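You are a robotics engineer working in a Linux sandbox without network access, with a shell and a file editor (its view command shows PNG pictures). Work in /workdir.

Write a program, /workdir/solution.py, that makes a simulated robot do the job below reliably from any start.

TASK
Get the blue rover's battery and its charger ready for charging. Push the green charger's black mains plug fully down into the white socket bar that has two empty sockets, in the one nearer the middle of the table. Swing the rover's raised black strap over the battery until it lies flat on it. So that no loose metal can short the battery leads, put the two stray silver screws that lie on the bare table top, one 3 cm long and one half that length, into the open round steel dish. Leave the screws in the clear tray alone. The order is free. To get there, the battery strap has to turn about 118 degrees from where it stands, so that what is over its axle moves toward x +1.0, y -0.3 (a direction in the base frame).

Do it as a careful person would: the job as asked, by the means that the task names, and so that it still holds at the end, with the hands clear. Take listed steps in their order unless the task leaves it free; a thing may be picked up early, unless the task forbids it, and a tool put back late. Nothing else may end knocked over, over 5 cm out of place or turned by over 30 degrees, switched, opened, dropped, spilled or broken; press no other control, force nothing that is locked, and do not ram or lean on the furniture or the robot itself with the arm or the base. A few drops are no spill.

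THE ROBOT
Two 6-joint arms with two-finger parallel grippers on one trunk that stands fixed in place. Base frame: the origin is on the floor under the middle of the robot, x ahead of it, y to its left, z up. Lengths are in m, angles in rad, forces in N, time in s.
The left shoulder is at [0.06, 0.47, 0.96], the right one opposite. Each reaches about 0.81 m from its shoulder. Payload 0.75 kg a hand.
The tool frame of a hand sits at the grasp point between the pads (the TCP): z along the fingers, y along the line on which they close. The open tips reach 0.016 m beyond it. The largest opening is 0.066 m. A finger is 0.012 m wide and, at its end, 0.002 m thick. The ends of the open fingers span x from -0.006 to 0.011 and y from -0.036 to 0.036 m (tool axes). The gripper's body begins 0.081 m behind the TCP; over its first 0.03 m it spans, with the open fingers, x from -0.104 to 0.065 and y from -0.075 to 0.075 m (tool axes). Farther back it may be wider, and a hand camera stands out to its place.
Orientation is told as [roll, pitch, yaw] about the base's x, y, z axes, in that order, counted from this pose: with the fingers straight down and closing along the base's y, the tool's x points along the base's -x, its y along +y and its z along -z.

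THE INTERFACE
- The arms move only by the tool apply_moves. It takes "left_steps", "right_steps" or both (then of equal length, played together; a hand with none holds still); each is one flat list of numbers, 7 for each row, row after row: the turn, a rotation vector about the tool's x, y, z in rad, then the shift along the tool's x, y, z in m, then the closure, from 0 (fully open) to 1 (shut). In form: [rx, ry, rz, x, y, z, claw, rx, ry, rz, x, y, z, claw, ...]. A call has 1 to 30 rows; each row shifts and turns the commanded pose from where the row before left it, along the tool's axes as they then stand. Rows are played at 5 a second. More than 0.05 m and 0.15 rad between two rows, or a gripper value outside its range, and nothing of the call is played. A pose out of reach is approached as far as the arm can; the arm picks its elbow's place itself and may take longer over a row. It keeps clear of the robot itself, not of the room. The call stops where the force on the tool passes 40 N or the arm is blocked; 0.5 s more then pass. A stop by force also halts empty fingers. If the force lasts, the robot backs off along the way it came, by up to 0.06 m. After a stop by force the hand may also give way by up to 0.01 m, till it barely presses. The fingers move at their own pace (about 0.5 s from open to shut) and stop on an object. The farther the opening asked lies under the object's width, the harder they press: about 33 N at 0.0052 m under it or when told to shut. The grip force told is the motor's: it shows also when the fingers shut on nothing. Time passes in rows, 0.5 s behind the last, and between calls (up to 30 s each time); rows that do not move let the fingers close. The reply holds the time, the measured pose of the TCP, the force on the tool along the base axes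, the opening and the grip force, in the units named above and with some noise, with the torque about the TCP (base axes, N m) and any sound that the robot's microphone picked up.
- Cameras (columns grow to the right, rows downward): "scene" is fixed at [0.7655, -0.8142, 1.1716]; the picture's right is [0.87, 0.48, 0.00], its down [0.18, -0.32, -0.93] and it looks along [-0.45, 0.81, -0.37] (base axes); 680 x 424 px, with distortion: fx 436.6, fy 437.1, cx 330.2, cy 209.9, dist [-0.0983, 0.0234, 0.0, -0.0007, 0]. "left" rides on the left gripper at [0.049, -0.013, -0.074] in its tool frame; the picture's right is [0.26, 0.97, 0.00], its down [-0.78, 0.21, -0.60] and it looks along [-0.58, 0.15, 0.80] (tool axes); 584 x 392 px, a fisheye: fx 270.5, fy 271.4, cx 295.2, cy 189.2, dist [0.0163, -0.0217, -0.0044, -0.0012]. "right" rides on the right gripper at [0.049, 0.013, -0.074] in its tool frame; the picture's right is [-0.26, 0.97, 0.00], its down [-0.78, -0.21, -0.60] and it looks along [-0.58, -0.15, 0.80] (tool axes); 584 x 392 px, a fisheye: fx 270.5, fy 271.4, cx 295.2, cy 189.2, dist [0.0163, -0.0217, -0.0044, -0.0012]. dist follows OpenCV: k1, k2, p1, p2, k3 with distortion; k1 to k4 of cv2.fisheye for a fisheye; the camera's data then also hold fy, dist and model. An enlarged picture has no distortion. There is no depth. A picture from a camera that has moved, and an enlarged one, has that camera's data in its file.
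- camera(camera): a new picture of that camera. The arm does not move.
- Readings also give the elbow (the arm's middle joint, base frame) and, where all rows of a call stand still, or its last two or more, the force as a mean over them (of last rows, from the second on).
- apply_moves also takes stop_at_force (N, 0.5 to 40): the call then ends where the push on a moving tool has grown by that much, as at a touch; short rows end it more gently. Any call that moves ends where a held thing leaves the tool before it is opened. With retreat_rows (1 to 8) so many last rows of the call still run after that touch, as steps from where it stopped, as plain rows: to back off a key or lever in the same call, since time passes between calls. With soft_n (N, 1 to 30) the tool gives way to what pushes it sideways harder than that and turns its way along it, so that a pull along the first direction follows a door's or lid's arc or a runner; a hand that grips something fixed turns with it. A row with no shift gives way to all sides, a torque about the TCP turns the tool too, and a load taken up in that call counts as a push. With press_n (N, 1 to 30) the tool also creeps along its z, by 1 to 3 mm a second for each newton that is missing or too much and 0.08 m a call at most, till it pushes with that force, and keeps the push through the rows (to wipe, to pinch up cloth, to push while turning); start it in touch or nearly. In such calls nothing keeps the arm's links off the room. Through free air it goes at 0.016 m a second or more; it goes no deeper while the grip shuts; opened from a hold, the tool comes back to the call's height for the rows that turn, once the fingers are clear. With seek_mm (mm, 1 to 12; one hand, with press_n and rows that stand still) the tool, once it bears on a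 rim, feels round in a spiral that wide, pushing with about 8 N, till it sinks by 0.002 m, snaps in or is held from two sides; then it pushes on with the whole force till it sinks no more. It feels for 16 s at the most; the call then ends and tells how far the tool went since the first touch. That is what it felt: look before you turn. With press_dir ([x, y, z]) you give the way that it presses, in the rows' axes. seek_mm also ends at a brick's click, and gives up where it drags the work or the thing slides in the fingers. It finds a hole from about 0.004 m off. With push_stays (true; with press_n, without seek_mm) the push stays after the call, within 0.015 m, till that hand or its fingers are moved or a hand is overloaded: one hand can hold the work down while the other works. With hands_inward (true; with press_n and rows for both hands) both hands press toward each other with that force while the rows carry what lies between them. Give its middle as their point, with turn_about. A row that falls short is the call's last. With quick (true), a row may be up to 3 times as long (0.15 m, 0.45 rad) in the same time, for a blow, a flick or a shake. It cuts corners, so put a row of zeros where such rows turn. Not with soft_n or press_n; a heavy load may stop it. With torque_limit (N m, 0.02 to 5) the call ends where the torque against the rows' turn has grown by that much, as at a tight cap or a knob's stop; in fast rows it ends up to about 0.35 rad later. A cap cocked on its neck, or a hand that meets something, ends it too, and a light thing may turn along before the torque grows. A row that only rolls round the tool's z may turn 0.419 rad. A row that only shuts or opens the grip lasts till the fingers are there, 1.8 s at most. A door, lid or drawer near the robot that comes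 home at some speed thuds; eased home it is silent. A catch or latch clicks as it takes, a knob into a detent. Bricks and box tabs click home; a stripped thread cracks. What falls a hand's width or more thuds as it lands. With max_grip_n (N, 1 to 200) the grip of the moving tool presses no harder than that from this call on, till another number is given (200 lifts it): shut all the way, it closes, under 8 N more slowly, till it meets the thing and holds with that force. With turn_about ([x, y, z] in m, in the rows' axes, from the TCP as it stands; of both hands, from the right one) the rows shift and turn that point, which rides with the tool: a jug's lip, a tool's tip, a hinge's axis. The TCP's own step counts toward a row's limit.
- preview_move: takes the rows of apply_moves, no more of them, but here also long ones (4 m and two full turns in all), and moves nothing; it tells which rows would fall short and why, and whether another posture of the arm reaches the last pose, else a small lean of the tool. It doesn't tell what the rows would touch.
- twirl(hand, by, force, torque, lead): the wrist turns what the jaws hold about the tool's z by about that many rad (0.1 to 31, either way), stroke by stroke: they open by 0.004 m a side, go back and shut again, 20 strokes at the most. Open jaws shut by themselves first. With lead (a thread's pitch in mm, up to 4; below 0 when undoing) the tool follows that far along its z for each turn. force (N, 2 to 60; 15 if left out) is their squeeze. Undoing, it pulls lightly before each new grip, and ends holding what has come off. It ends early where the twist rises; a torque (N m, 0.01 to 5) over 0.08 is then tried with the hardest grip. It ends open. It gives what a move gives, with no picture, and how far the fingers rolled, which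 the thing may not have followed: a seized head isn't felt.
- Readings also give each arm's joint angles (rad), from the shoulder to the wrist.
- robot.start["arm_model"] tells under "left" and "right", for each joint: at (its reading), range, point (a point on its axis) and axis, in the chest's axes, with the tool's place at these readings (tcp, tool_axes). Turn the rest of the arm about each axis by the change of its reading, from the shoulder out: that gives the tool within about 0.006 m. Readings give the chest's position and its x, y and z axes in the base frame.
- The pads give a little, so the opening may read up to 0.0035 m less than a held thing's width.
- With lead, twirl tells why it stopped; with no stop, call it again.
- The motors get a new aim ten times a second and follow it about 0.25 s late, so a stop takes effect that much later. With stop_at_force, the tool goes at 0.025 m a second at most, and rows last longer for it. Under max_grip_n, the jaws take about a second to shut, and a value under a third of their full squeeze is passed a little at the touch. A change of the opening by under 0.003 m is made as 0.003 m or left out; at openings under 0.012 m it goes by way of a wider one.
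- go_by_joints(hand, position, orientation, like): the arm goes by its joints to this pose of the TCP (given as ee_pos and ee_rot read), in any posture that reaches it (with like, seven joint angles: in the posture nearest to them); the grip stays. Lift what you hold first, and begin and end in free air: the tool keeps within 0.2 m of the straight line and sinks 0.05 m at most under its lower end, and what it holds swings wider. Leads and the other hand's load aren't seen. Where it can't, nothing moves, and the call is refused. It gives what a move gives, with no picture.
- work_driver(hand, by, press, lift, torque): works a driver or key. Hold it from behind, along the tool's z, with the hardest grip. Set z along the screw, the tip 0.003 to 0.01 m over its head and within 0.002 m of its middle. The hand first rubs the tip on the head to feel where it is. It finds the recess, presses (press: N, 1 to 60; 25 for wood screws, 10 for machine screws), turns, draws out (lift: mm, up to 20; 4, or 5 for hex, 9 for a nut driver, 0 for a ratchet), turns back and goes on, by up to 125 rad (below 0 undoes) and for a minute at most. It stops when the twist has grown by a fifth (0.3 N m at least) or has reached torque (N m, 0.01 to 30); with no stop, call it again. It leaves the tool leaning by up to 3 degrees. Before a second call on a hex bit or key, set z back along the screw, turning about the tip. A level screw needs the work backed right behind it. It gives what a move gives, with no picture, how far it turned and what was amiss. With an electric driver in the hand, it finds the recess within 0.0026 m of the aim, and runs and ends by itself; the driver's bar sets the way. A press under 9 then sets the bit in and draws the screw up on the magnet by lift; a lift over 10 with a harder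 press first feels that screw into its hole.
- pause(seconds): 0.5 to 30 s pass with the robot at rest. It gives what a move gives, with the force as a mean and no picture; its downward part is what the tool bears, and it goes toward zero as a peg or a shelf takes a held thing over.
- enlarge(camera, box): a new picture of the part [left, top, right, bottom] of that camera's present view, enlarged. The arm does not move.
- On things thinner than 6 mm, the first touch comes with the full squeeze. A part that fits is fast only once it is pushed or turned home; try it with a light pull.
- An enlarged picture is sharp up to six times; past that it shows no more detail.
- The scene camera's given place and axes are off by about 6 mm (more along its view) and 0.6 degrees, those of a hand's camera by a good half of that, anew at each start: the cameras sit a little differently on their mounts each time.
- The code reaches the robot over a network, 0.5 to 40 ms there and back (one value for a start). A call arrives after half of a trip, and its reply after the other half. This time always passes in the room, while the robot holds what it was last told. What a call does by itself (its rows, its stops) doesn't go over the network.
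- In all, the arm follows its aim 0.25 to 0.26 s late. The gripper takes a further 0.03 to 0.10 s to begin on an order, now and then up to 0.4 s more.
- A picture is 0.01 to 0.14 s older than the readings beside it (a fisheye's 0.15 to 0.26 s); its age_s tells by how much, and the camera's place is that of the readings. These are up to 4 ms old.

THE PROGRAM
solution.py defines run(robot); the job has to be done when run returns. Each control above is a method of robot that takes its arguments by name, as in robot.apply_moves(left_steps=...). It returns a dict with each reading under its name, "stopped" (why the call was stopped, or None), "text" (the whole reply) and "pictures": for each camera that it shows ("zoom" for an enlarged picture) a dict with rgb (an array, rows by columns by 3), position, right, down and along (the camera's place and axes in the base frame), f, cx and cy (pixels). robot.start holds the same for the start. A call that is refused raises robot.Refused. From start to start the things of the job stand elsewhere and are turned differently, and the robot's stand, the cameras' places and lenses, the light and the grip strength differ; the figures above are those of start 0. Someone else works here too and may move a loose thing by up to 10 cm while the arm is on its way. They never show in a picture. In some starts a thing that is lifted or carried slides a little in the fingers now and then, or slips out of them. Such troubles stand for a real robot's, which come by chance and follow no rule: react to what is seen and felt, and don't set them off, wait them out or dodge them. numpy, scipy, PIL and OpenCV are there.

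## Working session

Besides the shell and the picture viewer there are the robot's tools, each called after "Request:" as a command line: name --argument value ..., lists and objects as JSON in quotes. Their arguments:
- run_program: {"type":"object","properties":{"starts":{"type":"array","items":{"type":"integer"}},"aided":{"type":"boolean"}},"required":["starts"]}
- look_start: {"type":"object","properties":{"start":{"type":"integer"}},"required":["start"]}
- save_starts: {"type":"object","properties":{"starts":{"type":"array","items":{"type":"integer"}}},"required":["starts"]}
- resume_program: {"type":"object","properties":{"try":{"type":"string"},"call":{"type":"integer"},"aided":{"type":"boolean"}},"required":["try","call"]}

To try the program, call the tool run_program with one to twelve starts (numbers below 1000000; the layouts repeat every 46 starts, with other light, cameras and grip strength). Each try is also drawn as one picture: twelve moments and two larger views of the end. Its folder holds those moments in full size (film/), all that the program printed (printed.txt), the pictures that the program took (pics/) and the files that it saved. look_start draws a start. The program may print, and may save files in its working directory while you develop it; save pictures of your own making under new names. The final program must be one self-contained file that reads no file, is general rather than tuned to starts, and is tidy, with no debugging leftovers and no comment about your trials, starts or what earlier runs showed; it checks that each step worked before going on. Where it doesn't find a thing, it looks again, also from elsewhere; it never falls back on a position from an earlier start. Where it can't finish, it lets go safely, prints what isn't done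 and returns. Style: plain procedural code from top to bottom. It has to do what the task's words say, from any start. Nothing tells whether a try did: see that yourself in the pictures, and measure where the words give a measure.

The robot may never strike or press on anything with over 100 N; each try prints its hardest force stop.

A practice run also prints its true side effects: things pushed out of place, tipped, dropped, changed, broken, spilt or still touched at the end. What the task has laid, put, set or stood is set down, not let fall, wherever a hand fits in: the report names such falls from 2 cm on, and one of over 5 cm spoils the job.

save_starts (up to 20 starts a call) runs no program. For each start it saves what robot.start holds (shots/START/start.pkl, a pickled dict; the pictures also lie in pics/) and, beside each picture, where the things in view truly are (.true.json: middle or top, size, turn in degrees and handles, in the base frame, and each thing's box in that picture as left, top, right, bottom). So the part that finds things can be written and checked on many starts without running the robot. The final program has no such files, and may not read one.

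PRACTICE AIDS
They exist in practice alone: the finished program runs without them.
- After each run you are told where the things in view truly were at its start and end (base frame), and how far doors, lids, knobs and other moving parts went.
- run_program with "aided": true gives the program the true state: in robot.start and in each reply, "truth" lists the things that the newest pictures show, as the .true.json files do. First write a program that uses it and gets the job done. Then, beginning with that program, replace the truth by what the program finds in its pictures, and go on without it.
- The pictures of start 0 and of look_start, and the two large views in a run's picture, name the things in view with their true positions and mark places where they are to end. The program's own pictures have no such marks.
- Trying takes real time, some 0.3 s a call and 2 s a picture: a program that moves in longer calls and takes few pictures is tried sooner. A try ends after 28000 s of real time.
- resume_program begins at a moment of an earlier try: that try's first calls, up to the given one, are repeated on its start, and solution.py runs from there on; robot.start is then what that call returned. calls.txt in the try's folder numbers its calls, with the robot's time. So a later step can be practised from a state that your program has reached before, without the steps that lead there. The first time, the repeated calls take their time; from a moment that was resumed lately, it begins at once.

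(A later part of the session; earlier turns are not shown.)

```bash
cd /workdir && cat src/a_core.py
```

```text
"""Plugs the charger in, clears two stray screws into the dish and folds the battery strap down.

Each arm first calibrates itself from its own camera. From then on all poses are true poses in the
base frame. A hand's pose is (tip, rot), where tip lies midway between the ends of the fingers.
"""
from itertools import product
from types import SimpleNamespace

import cv2
import numpy as np
from scipy import ndimage
from scipy.optimize import least_squares
from scipy.spatial.transform import Rotation

# The robot.
UPPER_ARM, FOREARM, WRIST_TO_TIP, TCP_TO_TIP = 0.3059, 0.3, 0.2158, 0.016
ELBOW_KINK = 0.1959
FULL_OPENING = 0.066
FINGER_CORNER = np.array([0.0078, 0.0334, 0.0003])
PAD_MIDDLE = np.array([0.0025, 0.0, 0.0])
FINGERS_DOWN = np.diag([-1.0, 1.0, -1.0])
TOOL_ON_WRIST = np.array([[0.0, 0.0, 1.0], [0.0, 1.0, 0.0], [-1.0, 0.0, 0.0]])
X, Y, UP = np.eye(3)
CLEAR_HEIGHT, FARTHEST = 0.835, 0.76
UPRIGHT, LOOKING_BACK = -0.15, -0.5

# The things: heights over the floor and sizes.
TABLE, SOCKET_FACE, DISH_RIM, BATTERY_TOP = 0.74, 0.7797, 0.763, 0.853
PIN_SPACING, PIN_LENGTH = 0.019, 0.019
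PLUG_HALF, PLUG_ROUNDING = np.array([0.0177, 0.0197, 0.0118]), 0.0054
SOCKET_BAR_HALF = np.array([0.18, 0.043])
DISH_RADIUS, DISH_FLOOR = 0.0445, 0.7467
SCREWS = {"long screw": 0.03, "short screw": 0.014}
SCREW_OPENING, SCREW_AREA = 0.013, 45e-6
LABEL_WHITE, LABEL_GREEN, LABEL_WIDTH = 0.08, 0.06, 0.042
HINGE_ALONG, HINGE_ACROSS = -0.01, -0.0246


class Trouble(Exception):
    """A step did not work."""


# ---------------------------------------------------------------- geometry

def turn(vector):
    return Rotation.from_rotvec(vector).as_matrix()


def turn_vector(matrix):
    return Rotation.from_matrix(matrix).as_rotvec()


def unit(v):
    return v / np.linalg.norm(v, axis=-1, keepdims=True)


def heading_of(v):
    return np.arctan2(v[1], v[0])


def along(angle):
    return np.array([np.cos(angle), np.sin(angle), 0.0])


def wrapped(angle, period=2 * np.pi):
    return (angle + period / 2) % period - period / 2


def forward(arm, q):
    """The hand's pose at six joint angles."""
    base = turn(UP * arm.side * q[0])
    upper = base @ turn(Y * (q[1] + ELBOW_KINK - np.pi / 2))
    fore = base @ turn(Y * (q[1] + q[2] - np.pi / 2))
    wrist = Rotation.from_euler("XYX", [arm.side * q[3], q[4], arm.side * q[5]]).as_matrix()
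    rot = fore @ wrist @ TOOL_ON_WRIST
    return arm.shoulder + upper[:, 0] * UPPER_ARM + fore[:, 0] * FOREARM + rot[:, 2] * WRIST_TO_TIP, rot


def inverse(arm, tip, rot):
    """The joint angles for a pose; a stretched arm where the pose is too far off."""
    wrist = tip - rot[:, 2] * WRIST_TO_TIP - arm.shoulder
    span = min(np.linalg.norm(wrist), UPPER_ARM + FOREARM - 1e-6)
    bend = np.arccos((span ** 2 - UPPER_ARM ** 2 - FOREARM ** 2) / (2 * UPPER_ARM * FOREARM))
    rise = np.arcsin(unit(wrist)[2]) + np.arctan2(FOREARM * np.sin(bend), UPPER_ARM + FOREARM * np.cos(bend))
    shoulder, elbow = np.pi / 2 - ELBOW_KINK - rise, bend + ELBOW_KINK
    fore = turn(UP * heading_of(wrist)) @ turn(Y * (shoulder + elbow - np.pi / 2))
    roll, pitch, twist = Rotation.from_matrix(fore.T @ rot @ TOOL_ON_WRIST.T).as_euler("XYX")
    return np.array([arm.side * heading_of(wrist), shoulder, elbow, arm.side * roll, pitch, arm.side * twist])


def reachable(arm, tip, rot):
    """True if the pose keeps clear of the joints' ends and of the stretched arm and wrist."""
    q = inverse(arm, tip, rot) - arm.offset
    return q[1] < 1.17 and 0.72 < q[2] < 2.7 and abs(q[3]) < 1.3 and 0.2 < q[4] < 2.05 and abs(q[5]) < 2.8


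def outward(arm, point):
    return heading_of(point - arm.shoulder)


def leaning(arm, point, yaw, lean=0.0, sideways=0.0):
    """Fingers down at this yaw, then leant so that they point away from the shoulder."""
    out = outward(arm, point)
    return turn(along(out) * sideways) @ turn(along(out - np.pi / 2) * lean) @ turn(UP * yaw) @ FINGERS_DOWN


# ---------------------------------------------------------------- moving

def new_arm(robot, name):
    side = 1 if name == "right" else -1
    start = robot.start
    arm = SimpleNamespace(robot=robot, name=name, side=side, reply=start, closure=0.0, offset=np.zeros(6),
                          heading=np.ones(6), extra_lead=np.zeros((2, 6)), in_step=False, heard="")
    arm.shoulder = np.array(start["arm_model"][name]["point"][1]) + start["chest position"]
    tip, rot = arm.sent = read_pose(arm)
    picture = start["pictures"][name]
    arm.mount = rot.T @ (picture["position"] - tip), rot.T @ picture_axes(picture)
    arm.aim = joints(arm)
    return arm


def read_pose(arm):
    """The hand's pose as the motors tell it."""
    rot = Rotation.from_euler("xyz", arm.reply[arm.name + "_ee_rot"]).as_matrix() @ FINGERS_DOWN
    return arm.reply[arm.name + "_ee_pos"] + rot[:, 2] * TCP_TO_TIP, rot


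def joints(arm):
    return inverse(arm, *read_pose(arm)) + arm.offset


def pose(arm):
    return forward(arm, joints(arm))


def opening(arm):
    return arm.reply[arm.name + "_grip_width"]


def sag_and_friction(arm, q):
    """How far each joint's command has to run ahead against its sag, and against its friction."""
    reach = np.linalg.norm((forward(arm, q)[0] - arm.shoulder)[:2]) - 0.38
    return (np.array([0, -0.0095 - 0.04 * reach, 0.002 + 0.02 * reach, 0, 0, 0]),
            np.array([0.003, 0.018 + 0.022 * reach, 0.008, 0.004, 0.004, 0.004]))


def lead(arm, q):
    sag, friction = sag_and_friction(arm, q)
    return sag + arm.heading * friction + np.where(arm.heading > 0, *arm.extra_lead)


def send(arm, poses, rest=0, **options):
    """Commands these poses in turn, then some rows of rest. False if the robot stopped on the way."""
    rows = []
    for tip, rot in poses:
        last_tip, last_rot = arm.sent
        shift = tip - last_tip - (rot - last_rot)[:, 2] * TCP_TO_TIP
        twist = turn_vector(last_rot.T @ rot)
        count = int(max(np.linalg.norm(shift) / 0.048, np.linalg.norm(twist) / 0.145)) + 1
        for k in range(count):
            rows.append([*twist / count, *(last_rot @ turn(twist * k / count)).T @ shift / count, arm.closure])
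        arm.sent = tip, rot
    rows += [[0.0] * 6 + [arm.closure]] * rest
    for first in range(0, len(rows), 30):
        steps = [float(value) for row in rows[first:first + 30] for value in row]
        arm.reply = arm.robot.apply_moves(**{arm.name + "_steps": steps}, **options)
        arm.heard += "".join(arm.reply["text"].partition("heard:")[2].splitlines()[:1])
        if arm.reply["stopped"] or "out of reach" in arm.reply["text"]:
            DBG('stop', arm.reply["text"].splitlines()[-1][:110])
            arm.aim, arm.in_step = joints(arm), False
            arm.sent = forward(arm, arm.aim - arm.offset + sag_and_friction(arm, arm.aim)[0])
            return False
    return True


def follow(arm, path, free=True, **options):
    """Leads the joints along a path. In free air it also learns how far they trail."""
    poses, driven = [], np.zeros(6)
    for q in path:
        step = q - arm.aim
        heading = np.where(np.abs(step) > 2e-4, np.sign(step), arm.heading)
        driven = np.where(heading == arm.heading, driven, 0) + np.abs(step)
        arm.heading, arm.aim = heading, q
        poses.append(forward(arm, q - arm.offset + lead(arm, q)))
    done = send(arm, poses, **options)
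    LEADLOG(arm, driven, free and done and arm.in_step)
    if done and free and arm.in_step:
        short = np.clip(arm.aim - joints(arm), -0.01, 0.01) * (driven > 0) * 0.7
        arm.extra_lead[(arm.heading < 0).astype(int), np.arange(6)] += short
        arm.extra_lead = np.clip(arm.extra_lead, -0.03, 0.03)
    return done


def eased(steps):
    """Fractions of a way of so many steps, with a slower start and end."""
    t = np.linspace(0, 1, int(steps * 1.25) + 2)[1:]
    return t - 0.4 * np.sin(2 * np.pi * t) / (2 * np.pi)


def glide(arm, tip, rot=None, step=0.03, **options):
    """Moves the fingertips along a straight line, with the wrist turning the way its joints allow."""
    start_tip, start_rot = forward(arm, arm.aim)
    rot = start_rot if rot is None else rot
    start, goal = arm.aim, inverse(arm, tip, rot)
    path = []
    for t in eased(max(np.linalg.norm(tip - start_tip) / step, np.abs(goal - start)[3:].max() / (4 * step))):
        between = forward(arm, start + (goal - start) * t)[1]
        path.append(inverse(arm, start_tip + (tip - start_tip) * t, between))
    return follow(arm, path, **options)


def swing(arm, tip, rot, step=0.035):
    """Moves joint by joint, without letting the fingertips sink below both ends of the way."""
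    start, goal = arm.aim, inverse(arm, tip, rot)
    start_tip = forward(arm, start)[0]
    path = []
    for t in eased(max(np.linalg.norm(tip - start_tip), 0.32 * np.abs(goal - start).max()) / step):
        between, turned = forward(arm, start + (goal - start) * t)
        path.append(inverse(arm, between + UP * max(min(tip[2], start_tip[2]) - between[2], 0), turned))
    return follow(arm, path)


def settle(arm, tolerance=0.001, tries=5):
    """Corrects the joints until the hand stands at its aim."""
    goal = arm.aim
    for _ in range(tries):
        now = joints(arm)
        if np.linalg.norm(pose(arm)[0] - forward(arm, goal)[0]) < tolerance and np.abs(goal - now).max() < 0.01:
            break
        arm.aim = np.where(np.abs(goal - now) > 0.0012, now, goal)
        follow(arm, [goal], rest=1)
    arm.aim = goal


def set_fingers(arm, width, **options):
    arm.closure = float(np.clip(1 - width / FULL_OPENING, 0, 1))
    send(arm, [], rest=4, **options)


def get_in_step(arm, tip, rot):
    """Goes to a pose by an absolute move in free air, after which the commanded pose is known again."""
    q = inverse(arm, tip, rot)
    tip, rot = arm.sent = forward(arm, q - arm.offset + sag_and_friction(arm, q)[0])
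    angles = Rotation.from_matrix(rot @ FINGERS_DOWN).as_euler("xyz")
    arm.reply = arm.robot.go_by_joints(hand=arm.name, position=(tip - rot[:, 2] * TCP_TO_TIP).tolist(),
                                       orientation=angles.tolist(), like=np.insert(q - arm.offset, 2, 0).tolist())
    arm.aim, arm.in_step = joints(arm), not arm.reply["stopped"]


def way_back(rot):
    """The direction in which the hand draws back from its work, scaled to rise by one."""
    return (UP - rot[:, 2]) / (1 - rot[2, 2])


def rise(arm):
    """Draws the hand back into the free air over the bench's things."""
    for _ in range(3):
        tip, rot = forward(arm, arm.aim)
        if tip[2] > CLEAR_HEIGHT - 0.01 or glide(arm, tip + way_back(rot) * (CLEAR_HEIGHT - tip[2]), step=0.012):
            break
    if not arm.in_step:
        tip, rot = pose(arm)
        get_in_step(arm, tip + way_back(rot) * 0.01, rot)


def travel(arm, tip, rot):
    """Goes to a pose by way of the free air, and more slowly if the joints' friction sets off a stop."""
    above = tip + way_back(rot) * max(CLEAR_HEIGHT - tip[2], 0)
    for step in (0.035, 0.018, 0.01):
        rise(arm)
        if swing(arm, above, rot, step) and (tip[2] >= above[2] or glide(arm, tip, rot, step=step / 3)):
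            return
    raise Trouble("the arm was stopped on its way")


# ---------------------------------------------------------------- looking

def picture_axes(picture):
    return Rotation.from_matrix(np.transpose([picture["right"], picture["down"], picture["along"]])).as_matrix()


def place_camera(arm, shot):
    """Gives a shot the camera's place and axes, from the joint readings that it was taken at."""
    shot.hand = tip, rot = forward(arm, shot.readings + arm.offset)
    shot.eye, shot.axes = tip + rot @ arm.mount[0], rot @ arm.mount[1]
    return shot


def as_shot(arm, picture):
    shot = SimpleNamespace(rgb=picture["rgb"], focal=np.array([picture["f"], picture.get("fy", picture["f"])]),
                           centre=np.array([picture["cx"], picture["cy"]]), dist=picture.get("dist"),
                           readings=inverse(arm, *read_pose(arm)), opening=opening(arm))
    return place_camera(arm, shot)


def look(arm):
    """A whole picture of the hand's camera, once the arm is at rest."""
    arm.reply = arm.robot.pause(seconds=0.5)
    return as_shot(arm, arm.robot.camera(camera=arm.name)["pictures"][arm.name])


def zoom(arm, point, radius):
    """An enlarged picture of what lies within radius of a point, once the arm is at rest."""
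    arm.reply = arm.robot.pause(seconds=0.5)
    whole = as_shot(arm, arm.robot.start["pictures"][arm.name])
    size = np.array(whole.rgb.shape[1::-1])
    half = np.clip(whole.focal[0] * np.arctan(radius / np.linalg.norm(point - whole.eye)), 30, 150)
    middle = np.clip(project(whole, point), half, size - half)
    box = [int(value) for value in (*middle - half, *middle + half)]
    return as_shot(arm, arm.robot.enlarge(camera=arm.name, box=box)["pictures"]["zoom"])


def fisheye_radius(shot, angle):
    return angle * np.polyval([*shot.dist[::-1], 1], angle ** 2)


def to_pixels(shot, local):
    """Pixels of points given in the camera's own axes."""
    if shot.dist is None:
        return local[..., :2] / np.maximum(local[..., 2:], 1e-6) * shot.focal + shot.centre
    off_axis = np.linalg.norm(local[..., :2], axis=-1, keepdims=True) + 1e-12
    angle = np.minimum(np.arctan2(off_axis, local[..., 2:]), 1.3)
    return local[..., :2] / off_axis * fisheye_radius(shot, angle) * shot.focal + shot.centre


def project(shot, points):
    return to_pixels(shot, (points - shot.eye) @ shot.axes)


def local_rays(shot, pixels):
    flat = (pixels - shot.centre) / shot.focal
    if shot.dist is not None:
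        radius = np.linalg.norm(flat, axis=-1, keepdims=True) + 1e-12
        angles = np.linspace(0, 1.3, 400)
        flat = flat / radius * np.tan(np.interp(radius, fisheye_radius(shot, angles), angles))
    return unit(np.concatenate([flat, np.ones_like(flat[..., :1])], axis=-1))


def on_level(shot, pixels, height):
    """Where the pixels' rays meet a level plane."""
    rays = local_rays(shot, pixels) @ shot.axes.T
    return shot.eye + rays * (height - shot.eye[2]) / np.minimum(rays[..., 2:], -1e-3)


def level_grid(middle, half, cell):
    """Points of a level square, laid out like a picture with x to the right and y downward."""
    offsets = np.arange(-round(half / cell), round(half / cell) + 1) * cell
    return middle + offsets[None, :, None] * X + offsets[:, None, None] * Y


def sample(image, pixels, method=cv2.INTER_LINEAR):
    pixels = pixels.astype(np.float32)
    return cv2.remap(image, pixels[..., 0], pixels[..., 1], method)


def shown(shot, points):
    """Which of these points lie in the picture, clear of the fingers."""
    local = (points - shot.eye) @ shot.axes
    pixels = to_pixels(shot, local)
    size = np.array(shot.rgb.shape[1::-1])
    inside = np.all((pixels > 1) & (pixels < size - 2), axis=-1) & (unit(local)[..., 2] > 0.55)
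    tip, rot = shot.hand
    eye, rays = (shot.eye - tip) @ rot, (points - shot.eye) @ rot
    at_tips = eye - rays * eye[2] / np.maximum(rays[..., 2:], 1e-6)
    outside = np.abs(at_tips[..., 1]) - shot.opening / 2
    at_pad = eye + rays * (np.sign(rays[..., 1:2]) * (shot.opening / 2 - 0.002) - eye[1]) / (rays[..., 1:2] + 1e-12)
    return inside & ((outside < -0.002) | (at_tips[..., 0] > 0.01 - 0.2 * outside)
                     | (at_pad[..., 0] < 0.35 * at_pad[..., 2] - 0.005))


def from_above(shot, grid):
    """A picture laid onto a level grid, and where that shows the grid from steeply enough."""
    return sample(shot.rgb, project(shot, grid)), shown(shot, grid) & (unit(grid - shot.eye)[..., 2] < -0.5)


def stance(arm, point, distance, twist, sideways, least_lean):
    """The least leaning pose from which the camera sees a point, clear of the fingers, at this distance."""
    sight = arm.mount[1] @ unit(np.array([0.0, -0.33, 1.0]))
    for lean in np.arange(least_lean, 1.1, 0.05):
        rot = leaning(arm, point, outward(arm, point) + twist, lean, sideways)
        tip = point - rot @ (sight * distance + arm.mount[0])
        tip = tip + rot @ sight * max(CLEAR_HEIGHT - tip[2], 0) / min(rot[2] @ sight, -0.3)
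        if reachable(arm, tip, rot):
            return tip, rot
    return None
```

```bash
cd /workdir && cat src/b_calib.py src/c_find.py
```

```text
# ---------------------------------------------------------------- calibration

def grey(rgb):
    return rgb.mean(axis=2, dtype=np.float32)


def tamed(miss):
    """Misses as they count in a robust fit: large ones hardly more than moderate ones."""
    return np.sign(miss) * np.sqrt(np.log1p(miss ** 2))


def finger_corners(shots):
    """The pixels of the open fingers' near corners. The fingers are what stays dark in all pictures."""
    brightest = np.max([grey(shot.rgb) for shot in shots], axis=0)
    height, width = brightest.shape
    level = 0.62 * np.median(brightest[height // 8:height // 2, width // 3:2 * width // 3])
    fine = cv2.resize(brightest, None, fx=4, fy=4, interpolation=cv2.INTER_CUBIC)[:height * 3]
    dark = cv2.morphologyEx((fine < level).astype(np.uint8), cv2.MORPH_OPEN, np.ones((3, 3)))
    labels = ndimage.label(dark)[0]
    rows, columns = np.nonzero(np.isin(labels, labels[-1]) & (labels > 0))
    pixels = (np.column_stack([columns, rows]) + 0.5) / 4 - 0.5
    corners = []
    for side in (-1, 1):
        inward = side * (width / 2 - pixels[:, 0])
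        near = pixels[(-130 < inward) & (inward < 0) & (pixels[:, 1] > 70)]
        corners.append(near[np.argsort(near @ [side * 0.7, 1.0])[:3]].mean(axis=0))
    return np.array(corners)


def features(shot, middle):
    """SIFT points of a picture, taken from its view from above: their places there, rays and descriptors."""
    grid = level_grid(middle, 0.3, 0.0008)
    pixels = project(shot, grid).astype(np.float32)
    above = cv2.cvtColor(sample(shot.rgb, pixels), cv2.COLOR_RGB2GRAY)
    usable = np.uint8(shown(shot, grid) & (np.linalg.norm(grid - shot.eye, axis=-1) < 0.55))
    points, descriptors = cv2.SIFT_create(1500, contrastThreshold=0.02).detectAndCompute(
        above, cv2.erode(usable, np.ones((13, 13))))
    places = np.array([point.pt for point in points])
    return places * 0.0008, local_rays(shot, sample(pixels, places[None])[0]), descriptors


def matched_rays(shots, middle):
    """For points seen in two pictures: both pictures' numbers and both rays."""
    found = [features(shot, middle) for shot in shots]
    numbers, rays = [], []
    for i, j in zip(*np.triu_indices(len(shots), 1)):
        pairs = np.array([(best.queryIdx, best.trainIdx)
                          for best, second in cv2.BFMatcher().knnMatch(found[i][2], found[j][2], k=2)
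                          if best.distance < 0.7 * second.distance], int).reshape(-1, 2)
        pairs = pairs[np.linalg.norm(found[i][0][pairs[:, 0]] - found[j][0][pairs[:, 1]], axis=1) < 0.07]
        if len(pairs) >= 8:
            pairs = pairs[::len(pairs) // 80 + 1]
            numbers += [(i, j)] * len(pairs)
            rays += list(np.stack([found[i][1][pairs[:, 0]], found[j][1][pairs[:, 1]]], axis=1))
    return np.array(numbers), np.array(rays)


def calibrate(arm, shots, middle):
    """Finds the joints' offsets and the camera's seat that make all pictures agree."""
    corners = finger_corners(shots)
    numbers, rays = matched_rays(shots, middle)
    seat, seat_axes = arm.mount
    corner_points = np.array([FINGER_CORNER * [1, side, 1] for side in (-1, 1)])
    spread = np.r_[[0.03] * 6, [0.004] * 3, [0.006] * 3, [0.0015] * 6 * len(shots)]

    def mount(x):
        return seat + x[6:9], turn(x[9:12]) @ seat_axes

    def misses(x):
        place, axes = mount(x)
        hands = [forward(arm, shot.readings + x[:6] + play) for shot, play in zip(shots, x[12:].reshape(-1, 6))]
        eyes = np.array([tip + rot @ place for tip, rot in hands])[numbers]
        sights = np.einsum("npij,npj->npi", np.array([rot @ axes for _, rot in hands])[numbers], rays)
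        across = np.cross(unit(eyes[:, 1] - eyes[:, 0])[:, None], sights)
        angles = np.sum(across[:, 0] * sights[:, 1], axis=1) / np.sqrt(np.sum(across ** 2, axis=(1, 2)))
        return angles * shots[0].focal[0]

    def residuals(y, scale):
        x = np.r_[y, np.zeros(len(spread) - len(y))] * spread
        place, axes = mount(x)
        seen = to_pixels(shots[0], (corner_points - place) @ axes)
        return np.r_[0.7 * tamed(misses(x) / scale), 4 * tamed((seen - corners).ravel() / (4 * scale)), y]

    y = np.zeros(12)
    for scale in (10.0, 3.0, 1.0):
        y = least_squares(residuals, y, args=(scale,), max_nfev=15).x
    x = least_squares(residuals, np.r_[y, np.zeros(6 * len(shots))], args=(0.5,), max_nfev=10).x * spread
    arm.aim = arm.aim + x[:6] - arm.offset
    arm.offset, arm.mount = x[:6], mount(x)
    arm.dbg = dict(x=x, y=y*spread[:12], n=len(numbers), med=np.median(np.abs(misses(x))), corners=corners)
    return np.mean(np.abs(misses(x)) < 1.0) > 0.5


def level_arm(arm, shots, landmark, height):
    """Corrects the shoulder's offset, which the pictures alone hardly tell, by a landmark's known height."""
    tilt = np.eye(6)[1] * (landmark[2] - height) / np.linalg.norm((landmark - arm.shoulder)[:2])
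    DBG('level', arm.name, landmark[2] - height)
    arm.offset, arm.aim = arm.offset + tilt, arm.aim + tilt
    for shot in shots:
        place_camera(arm, shot)


# ---------------------------------------------------------------- finding things

def merged_from_above(shots, grid):
    """The median of several pictures on a level grid: sharp for what lies at the grid's height."""
    views = [from_above(shot, grid) for shot in shots]
    count = np.sum([seen for _, seen in views], axis=0)
    ordered = np.sort([np.where(seen[..., None], rgb, 255) for rgb, seen in views], axis=0)
    median = np.take_along_axis(ordered, (count // 2)[None, ..., None], axis=0)[0]
    return median * (count > 0)[..., None].astype(np.uint8)


def lifted_into_focus(shots, point, radius):
    """The point moved up or down to where the pictures agree best on the flat patch around it."""
    rises = np.arange(-0.014, 0.0141, 0.0005)
    patch = level_grid(point, radius, 0.0007)
    useful = [shot for shot in shots if from_above(shot, patch)[1].all()]
    if len(useful) < 2:
        return point
    agreement = []
    for rise in rises:
        views = np.array([grey(from_above(shot, patch + UP * rise)[0]).ravel() for shot in useful])
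        agreement.append(np.linalg.norm(unit(views - views.mean(axis=1, keepdims=True)).sum(axis=0)))
    return point + UP * rises[np.argmax(ndimage.gaussian_filter1d(agreement, 2))]


def meeting_point(eyes, points):
    """The point nearest to all the lines from the eyes through the points."""
    rays = unit(np.subtract(points, eyes))
    across = np.eye(3) - rays[:, :, None] * rays[:, None, :]
    return np.linalg.lstsq(across.sum(axis=0), np.einsum("nij,nj->i", across, eyes), rcond=None)[0]


def disc(radius, cell):
    size = 2 * int(round(radius / cell)) + 1
    return cv2.getStructuringElement(cv2.MORPH_ELLIPSE, (size, size))


def peaks(score, radius, least):
    """Rows and columns of the local maxima, best first."""
    found = np.argwhere((score >= ndimage.maximum_filter(score, 2 * radius + 1)) & (score > least))
    return [tuple(place) for place in found[np.argsort(-score[tuple(found.T)])]]


def best_apart(rated, gap):
    """The places of (place, rating) pairs, best first, without those that lie close to a better one."""
    found = []
    for place, _ in sorted(rated, key=lambda pair: -pair[1]):
        if all(np.linalg.norm(place - other) > gap for other in found):
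            found.append(place)
    return found


def is_green(rgb):
    return (rgb[..., 1] > 1.2 * rgb[..., 0] + 2) & (rgb[..., 1] > 1.05 * rgb[..., 2])


def find_battery(shots, middle):
    """Where the green and white halves of the battery's label meet, and the direction toward the white."""
    cell = 0.0015
    grid = level_grid(np.array([*middle[:2], BATTERY_TOP]), 0.27, cell)
    rgb = merged_from_above(shots, grid)
    white = np.float32((rgb.min(axis=2) > 0.7 * rgb.max(axis=2)) & (grey(rgb) > 0.55 * np.percentile(grey(rgb), 98)))
    green = np.float32(is_green(rgb))
    offsets = level_grid(np.zeros(3), 0.09, cell)
    best = 1.3, None
    for angle in np.radians(np.arange(0, 360, 2)):
        score = 0
        for mask, length in ((white, LABEL_WHITE), (green, -LABEL_GREEN)):
            beyond = np.maximum(np.abs(offsets @ along(angle) - length / 2) - abs(length) / 2,
                                np.abs(offsets @ along(angle + np.pi / 2)) - LABEL_WIDTH / 2)
            inside, border = beyond < 0, (0 <= beyond) & (beyond < 0.006)
            score = score + cv2.filter2D(mask, -1, inside / inside.sum() - border / border.sum())
        if score.max() > best[0]:
            best = score.max(), (grid.reshape(-1, 3)[score.argmax()], along(angle))
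    return best[1]


def find_sockets(shot, middle, half, cell):
    """Pairs of dark holes in a plain bright face: each pair's middle and direction."""
    grid = level_grid(np.array([*middle[:2], SOCKET_FACE]), half, cell)
    rgb, seen = from_above(shot, grid)
    image = cv2.GaussianBlur(grey(rgb), (0, 0), 0.0004 / cell) + 1
    face = cv2.morphologyEx(image, cv2.MORPH_CLOSE, np.ones(disc(0.005, cell).shape))
    darkness = np.where(seen & (face > 0.35 * np.percentile(face, 90)), 1 - image / face, -1)
    holes = []
    for place in peaks(cv2.GaussianBlur(darkness, (0, 0), 0.0012 / cell), int(0.004 / cell), 0.2):
        window = tuple(slice(max(k - int(0.008 / cell), 0), k + int(0.008 / cell) + 1) for k in place)
        distance = np.linalg.norm(grid[window] - grid[place], axis=-1)
        if np.abs(darkness[window][(0.0055 < distance) & (distance < 0.008)]).max() < 0.3 * darkness[place]:
            weight = np.maximum(darkness[window] - 0.4 * darkness[place], 0) * (distance < 0.005)
            holes.append(np.tensordot(weight, grid[window], 2) / weight.sum())
    return [((a + b) / 2, unit(b - a)) for k, a in enumerate(holes) for b in holes[:k]
            if abs(np.linalg.norm(b - a) - PIN_SPACING) < 0.002]


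def edge_directions(image, blur, faint):
    """The slopes of an image as complex numbers of twice their angle: of size one, unless they are faint."""
    smooth = cv2.GaussianBlur(image, (0, 0), blur)
    slope = np.gradient(smooth, axis=1) + 1j * np.gradient(smooth, axis=0)
    return slope ** 2 / (np.abs(slope) ** 2 + faint ** 2)


def find_dish(shots, middle, half, least=0.47):
    """The centre of the dish's rim: a circle of its size whose edge shows all the way round."""
    cell = 0.001
    grid = level_grid(np.array([*middle[:2], DISH_RIM]), half + DISH_RADIUS + 0.01, cell)
    offsets = level_grid(np.zeros(3), DISH_RADIUS + 0.004, cell)
    ring = np.exp(-((np.linalg.norm(offsets, axis=-1) - DISH_RADIUS) / 0.001) ** 2)
    votes = looks = 0
    for shot in shots:
        rgb, seen = from_above(shot, grid)
        edge = edge_directions(np.log(grey(rgb) + 20), 0.7, 0.02) * seen
        angle = 2 * np.arctan2(offsets[..., 1], offsets[..., 0])
        votes += cv2.filter2D(edge.real, -1, ring * np.cos(angle)) + cv2.filter2D(edge.imag, -1, ring * np.sin(angle))
        looks += cv2.filter2D(seen.astype(np.float32), -1, ring)
    score = votes / np.maximum(looks, 0.8 * ring.sum()) * (np.abs(grid - middle)[..., :2].max(axis=-1) < half)
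    best = np.unravel_index(score.argmax(), score.shape)
    DBG('dish', grid[best], score[best])
    return grid[best] if score[best] > least else None


def steel_marks(shot, grid):
    """Maps on a level grid: likeness to a small steel part, unlikeness to bare table, and the direction of edges."""
    cell = np.linalg.norm(grid[0, 1] - grid[0, 0])
    rgb, seen = from_above(shot, grid)
    fine = np.log(cv2.GaussianBlur(np.float32(rgb), (0, 0), 0.6) + 8)
    ground = cv2.medianBlur(rgb, 2 * int(0.007 / cell) + 1) + np.float32(8)
    tint = cv2.GaussianBlur(fine - np.log(ground), (0, 0), 0.0003 / cell)
    contrast = np.clip(cv2.morphologyEx(grey(fine), cv2.MORPH_GRADIENT, disc(0.0008, cell)) / 0.5, 0, 1)
    bluish = np.clip((tint[..., 2] - tint[..., 0]) / 0.06, -1, 1)
    coloured = np.clip((np.ptp(tint, axis=2) - 0.25) / 0.15, 0, 1)
    black = np.clip((-0.8 - grey(tint)) / 0.3, 0, 1)
    bare = seen & (grey(ground) > 0.27 * np.percentile(grey(shot.rgb), 85))
    steel = (0.65 * contrast + 0.35 * bluish - 1.5 * np.maximum(coloured, 0.6 * black)) * bare
    grain = edge_directions(grey(fine), 0.0002 / cell, 75 * cell) * bare
    return np.float32([steel, np.where(bare, contrast, 1), grain.real, grain.imag])


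def screw_match(marks, cell, length, yaw):
    """How well a screw with its head toward yaw explains the marks round each cell."""
    steel, clutter, *grain = marks
    offsets = level_grid(np.zeros(3), length / 2 + 0.006, cell)
    ahead, aside = offsets @ along(yaw), np.abs(offsets @ along(yaw + np.pi / 2))
    off_shaft = np.maximum(np.abs(ahead + 0.0014) - length / 2 + 0.0014, aside - 0.0017)
    outside = np.minimum(off_shaft, np.maximum(np.abs(ahead - length / 2 + 0.0014) - 0.0014, aside - 0.003))
    shaft, body = np.clip(0.5 - off_shaft / cell, 0, 1), np.clip(0.5 - outside / cell, 0, 1)
    border = (0.0015 < outside) & (outside < 0.0045)
    ends = border & (aside < 0.002)
    lengthwise = -grain[0] * np.cos(2 * yaw) - grain[1] * np.sin(2 * yaw)
    return (0.6 * cv2.filter2D(steel, -1, body / body.sum())
            + 0.5 * cv2.filter2D(np.float32(lengthwise), -1, shaft / shaft.sum() - 0.7 * ends / ends.sum())
            - 0.7 * cv2.filter2D(clutter, -1, 0.7 * border / border.sum() + 0.3 * ends / ends.sum()))


def lone_marks(shot):
    """Marks of about a screw's size that lie by themselves on the table: each one's place and likeness to steel."""
    middle = on_level(shot, np.array(shot.rgb.shape[1::-1]) / 2, TABLE + 0.002)
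    grid = level_grid(middle, 0.17, 0.0005)
    steel, clutter = steel_marks(shot, grid)[:2]
    marks = []
    for level in (0.2, 0.35, 0.55, 0.85):
        labels = ndimage.label(cv2.morphologyEx(np.uint8(clutter > level), cv2.MORPH_CLOSE, disc(0.001, 0.0005)))[0]
        for label, box in enumerate(ndimage.find_objects(labels), 1):
            if 18 <= max(labels[box].shape) <= 80:
                window = tuple(slice(max(part.start - 14, 0), part.stop + 14) for part in box)
                gap = ndimage.distance_transform_edt(labels[window] != label, 0.0005)
                points = grid[window][gap == 0]
                width, length = np.sqrt(12 * np.abs(np.linalg.eigvalsh(np.cov(points[:, :2].T))))
                if 0.009 < length < 0.04 and 0.0025 < width < 0.012:
                    around = np.percentile(clutter[window][(0.002 < gap) & (gap < 0.006)], 93)
                    marks.append((points.mean(axis=0), np.mean(steel[window][gap == 0]) - around))
    return marks


def screw_candidates(shots):
    """Places that may hold a screw, first those that several pictures agree on."""
    views = [lone_marks(shot) for shot in shots]
    rated = [(place, sum(max([0] + [likeness * np.exp(-(np.linalg.norm(other - place) / 0.005) ** 2)
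                                    for other, likeness in view]) for view in views))
             for view in views for place, likeness in view if likeness > 0.05]
    return best_apart(rated, 0.018)


def find_screw(shots, middle, half):
    """The screw that close pictures show near a place: its name, centre and the yaw of its head."""
    fine = level_grid(np.array([*middle[:2], TABLE + 0.002]), half + 0.02, 0.00025)
    grid, near = fine[::2, ::2], np.abs(fine - middle)[::2, ::2, :2].max(axis=-1) < half
    views = [[cv2.GaussianBlur(mark, (3, 3), 0)[::2, ::2] for mark in steel_marks(shot, fine)] for shot in shots]
    marks = np.mean(views, axis=0)
    best = SimpleNamespace(score=-1)
    for name, yaw in product(SCREWS, np.arange(60) * np.pi / 30):
        score = screw_match(marks, 0.0005, SCREWS[name], yaw) * near
        if score.max() > best.score:
            best = SimpleNamespace(name=name, yaw=yaw, score=score.max(), centre=grid.reshape(-1, 3)[score.argmax()])
    close = np.linalg.norm(grid - best.centre, axis=-1) < 0.002
    best.least = np.median([screw_match(view, 0.0005, SCREWS[best.name], best.yaw)[close].max() for view in views])
    KEEP('screw', shots, middle, half, best)
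    DBG('screw', best.name, best.centre, round(np.degrees(best.yaw)), best.score, best.least)
    return best if best.score > 0.3 and best.least > 0.2 else None


def glints(shots, screw):
    """True if most pictures show a thin highlight along it that stops at both ends, as none does on a rim or wire."""
    half = SCREWS[screw.name] / 2
    offsets = level_grid(np.zeros(3), half + 0.009, 0.00025)
    ahead, aside = offsets[0, :, 0], offsets[:, 0, 1]
    grid = screw.centre + offsets @ turn(UP * screw.yaw).T
    views = [np.log(cv2.GaussianBlur(grey(from_above(shot, grid)[0]), (0, 0), 0.6) + 8) for shot in shots]
    highlights = np.array([cv2.morphologyEx(view, cv2.MORPH_TOPHAT, disc(0.001, 0.00025)) for view in views])
    profiles = highlights[:, np.abs(aside) < 0.003].max(axis=1)
    shaft, *beyond_ends = (np.median(profiles[:, np.abs(ahead - middle) < reach], axis=1) for middle, reach
                           in ((-0.0014, half - 0.002), (-half - 0.0045, 0.0025), (half + 0.0045, 0.0025)))
    DBG('glints', np.median(shaft), np.mean(beyond_ends, axis=1).max() / shaft.mean())
    return np.median(shaft) > 0.075 and np.mean(beyond_ends, axis=1).max() < 0.42 * shaft.mean()


def filled_area(shots, dish):
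    """The area of the dish's floor on which all these pictures show something."""
    grid = level_grid(np.array([*dish[:2], DISH_FLOOR + 0.002]), 0.04, 0.00025)
    marked = np.min([steel_marks(shot, grid)[1] for shot in shots], axis=0) > 0.3
    return np.sum(marked & (np.linalg.norm((grid - dish)[..., :2], axis=-1) < 0.025)) * 0.00025 ** 2


def plug_candidates(shots, middle, half):
    """Places of colourless dark lumps of the plug's size, on the table or on the socket bar, best first."""
    cell, found = 0.002, []
    radius = np.linalg.norm(level_grid(np.zeros(3), 0.05, cell), axis=-1)
    core, border = radius < 0.016, (0.033 < radius) & (radius < 0.046)
    for ground in (TABLE, SOCKET_FACE):
        grid = level_grid(np.array([*middle[:2], ground + 0.032]), half, cell)
        rgb = merged_from_above(shots, grid).astype(np.float32)
        dark = np.clip((0.62 - grey(rgb) / np.percentile(grey(rgb), 70)) / 0.17, 0, 1)
        coloured = np.float32(np.ptp(rgb, axis=2) > 0.45 * rgb.max(axis=2) + 10)
        score = (cv2.filter2D(dark - coloured, -1, core / core.sum())
                 - cv2.filter2D(dark + coloured, -1, border / border.sum()))
        found += [(grid[place], score[place] - 5 * (ground - TABLE)) for place in peaks(score, 15, 0.3)]
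    return best_apart(found, 0.018)


def brightness(shot):
    """The picture in grey, as a share of what its bright parts show."""
    image = cv2.GaussianBlur(grey(shot.rgb), (0, 0), 1.0)
    return image / np.percentile(image, 85)


def outline_rays(shot, middle):
    """Rays along the sharp edges near a point that have something thick and dark on its side."""
    image = brightness(shot)
    slope = np.stack([cv2.Sobel(np.log(image + 0.08), -1, *way) / 8 for way in ((1, 0), (0, 1))], axis=-1)
    ridges = cv2.Canny(*np.int16(np.moveaxis(slope, -1, 0) * 1000), 45, 70, L2gradient=True) > 0
    if not ridges.any():
        return np.zeros((0, 3))
    pixels, outwards = np.argwhere(ridges)[:, ::-1], unit(slope[ridges])
    millimetre = shot.focal[0] * 0.001 / np.linalg.norm(middle - shot.eye)
    within = pixels[:, None] - outwards[:, None] * np.arange(2, 12)[:, None] * millimetre
    thick = np.sort(sample(image, within), axis=1)[:, -3] < 0.52
    offset = pixels - project(shot, middle)
    facing = np.sum(unit(offset) * outwards, axis=1) > 0.45
    pixels = pixels[thick & facing & (np.linalg.norm(offset, axis=1) < 42 * millimetre)]
    rays = local_rays(shot, np.random.default_rng(0).permutation(pixels)) @ shot.axes.T
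    return rays[shown(shot, shot.eye + rays)][:200]


def plug_gaps(centre, rot, eyes, rays):
    """How far each ray passes outside the plug's rounded body."""
    starts, ways = (eyes - centre) @ rot, rays @ rot
    edge_normals = unit(np.cross(ways[:, None], np.eye(3)) + 1e-12)
    first = unit(np.cross(ways, [0.3, 0.5, 0.7]))[:, None]
    angles = np.linspace(0, np.pi, 14, endpoint=False)[:, None]
    normals = np.hstack([edge_normals, first * np.cos(angles) + np.cross(ways[:, None], first) * np.sin(angles)])
    reach = np.abs(normals) @ (PLUG_HALF - PLUG_ROUNDING) + PLUG_ROUNDING
    return np.max(np.abs(np.einsum("nkj,nj->nk", normals, starts)) - reach, axis=1)


def fit_plug(eyes, rays, centre, rot, spread):
    """Fits the plug's body to its outline, from a pose that is known to within spread (shift, then turn).

    The fit's support is the share of the body's outline that was seen.
    """
    def moved(y):
        return centre + rot @ (y * spread)[:3], rot @ turn((y * spread)[3:])

    def residuals(y, scale):
        return np.r_[0.5 * tamed(plug_gaps(*moved(y), eyes, rays) / scale), y]

    y = np.zeros(6)
    for scale in (0.004, 0.0015, 0.0005):
        fit = least_squares(residuals, y, args=(scale,), max_nfev=10)
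        y = fit.x
    centre, rot = moved(y)
    views, view = np.unique(eyes, axis=0, return_inverse=True)
    sector = heading_of((rays - unit(centre - eyes)).T) // (np.pi / 10) + 20 * view.ravel()
    support = len(set(sector[np.abs(plug_gaps(centre, rot, eyes, rays)) < 0.001])) / (20 * len(views))
    return SimpleNamespace(centre=centre, rot=rot, cost=fit.cost, support=support)


def darkness_at(shots, plug, points):
    """The share of some points of the plug's own frame that the pictures show as dark."""
    places = (plug.centre + points @ plug.rot.T)[None]
    return np.mean([sample(brightness(shot), project(shot, places)) < 0.45 for shot in shots])


def find_plug(shots, middle):
    """The plug's pose: x along its row of pins, the cord toward -y, the pins toward -z."""
    outlines = [outline_rays(shot, middle) for shot in shots]
    eyes = np.repeat([shot.eye for shot in shots], [len(rays) for rays in outlines], axis=0)
    rays = np.vstack(outlines)
    if len(rays) < 60 * len(shots):
        return None
    spread = np.array([0.02] * 3 + [0.5] * 3)
    plug = min((fit_plug(eyes[::3], rays[::3], middle, turn(UP * yaw), spread) for yaw in np.arange(4) * np.pi / 4),
               key=lambda fit: fit.cost)
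    sleeve = np.array([[x, -y, z] for x, z in ((-0.003, 0), (0.003, 0), (0, -0.003), (0, 0.003))
                       for y in (0.024, 0.028, 0.032)])
    turned = [fit_plug(eyes, rays, plug.centre, plug.rot @ turn(UP * k * np.pi / 2), spread) for k in range(4)]
    plug = max(turned, key=lambda fit: darkness_at(shots, fit, sleeve) - fit.cost / len(rays))
    KEEP('plug', shots, middle, plug)
    DBG('plug', plug.centre, np.degrees(Rotation.from_matrix(plug.rot).as_euler('ZYX')).round(1), plug.support)
    return plug
```

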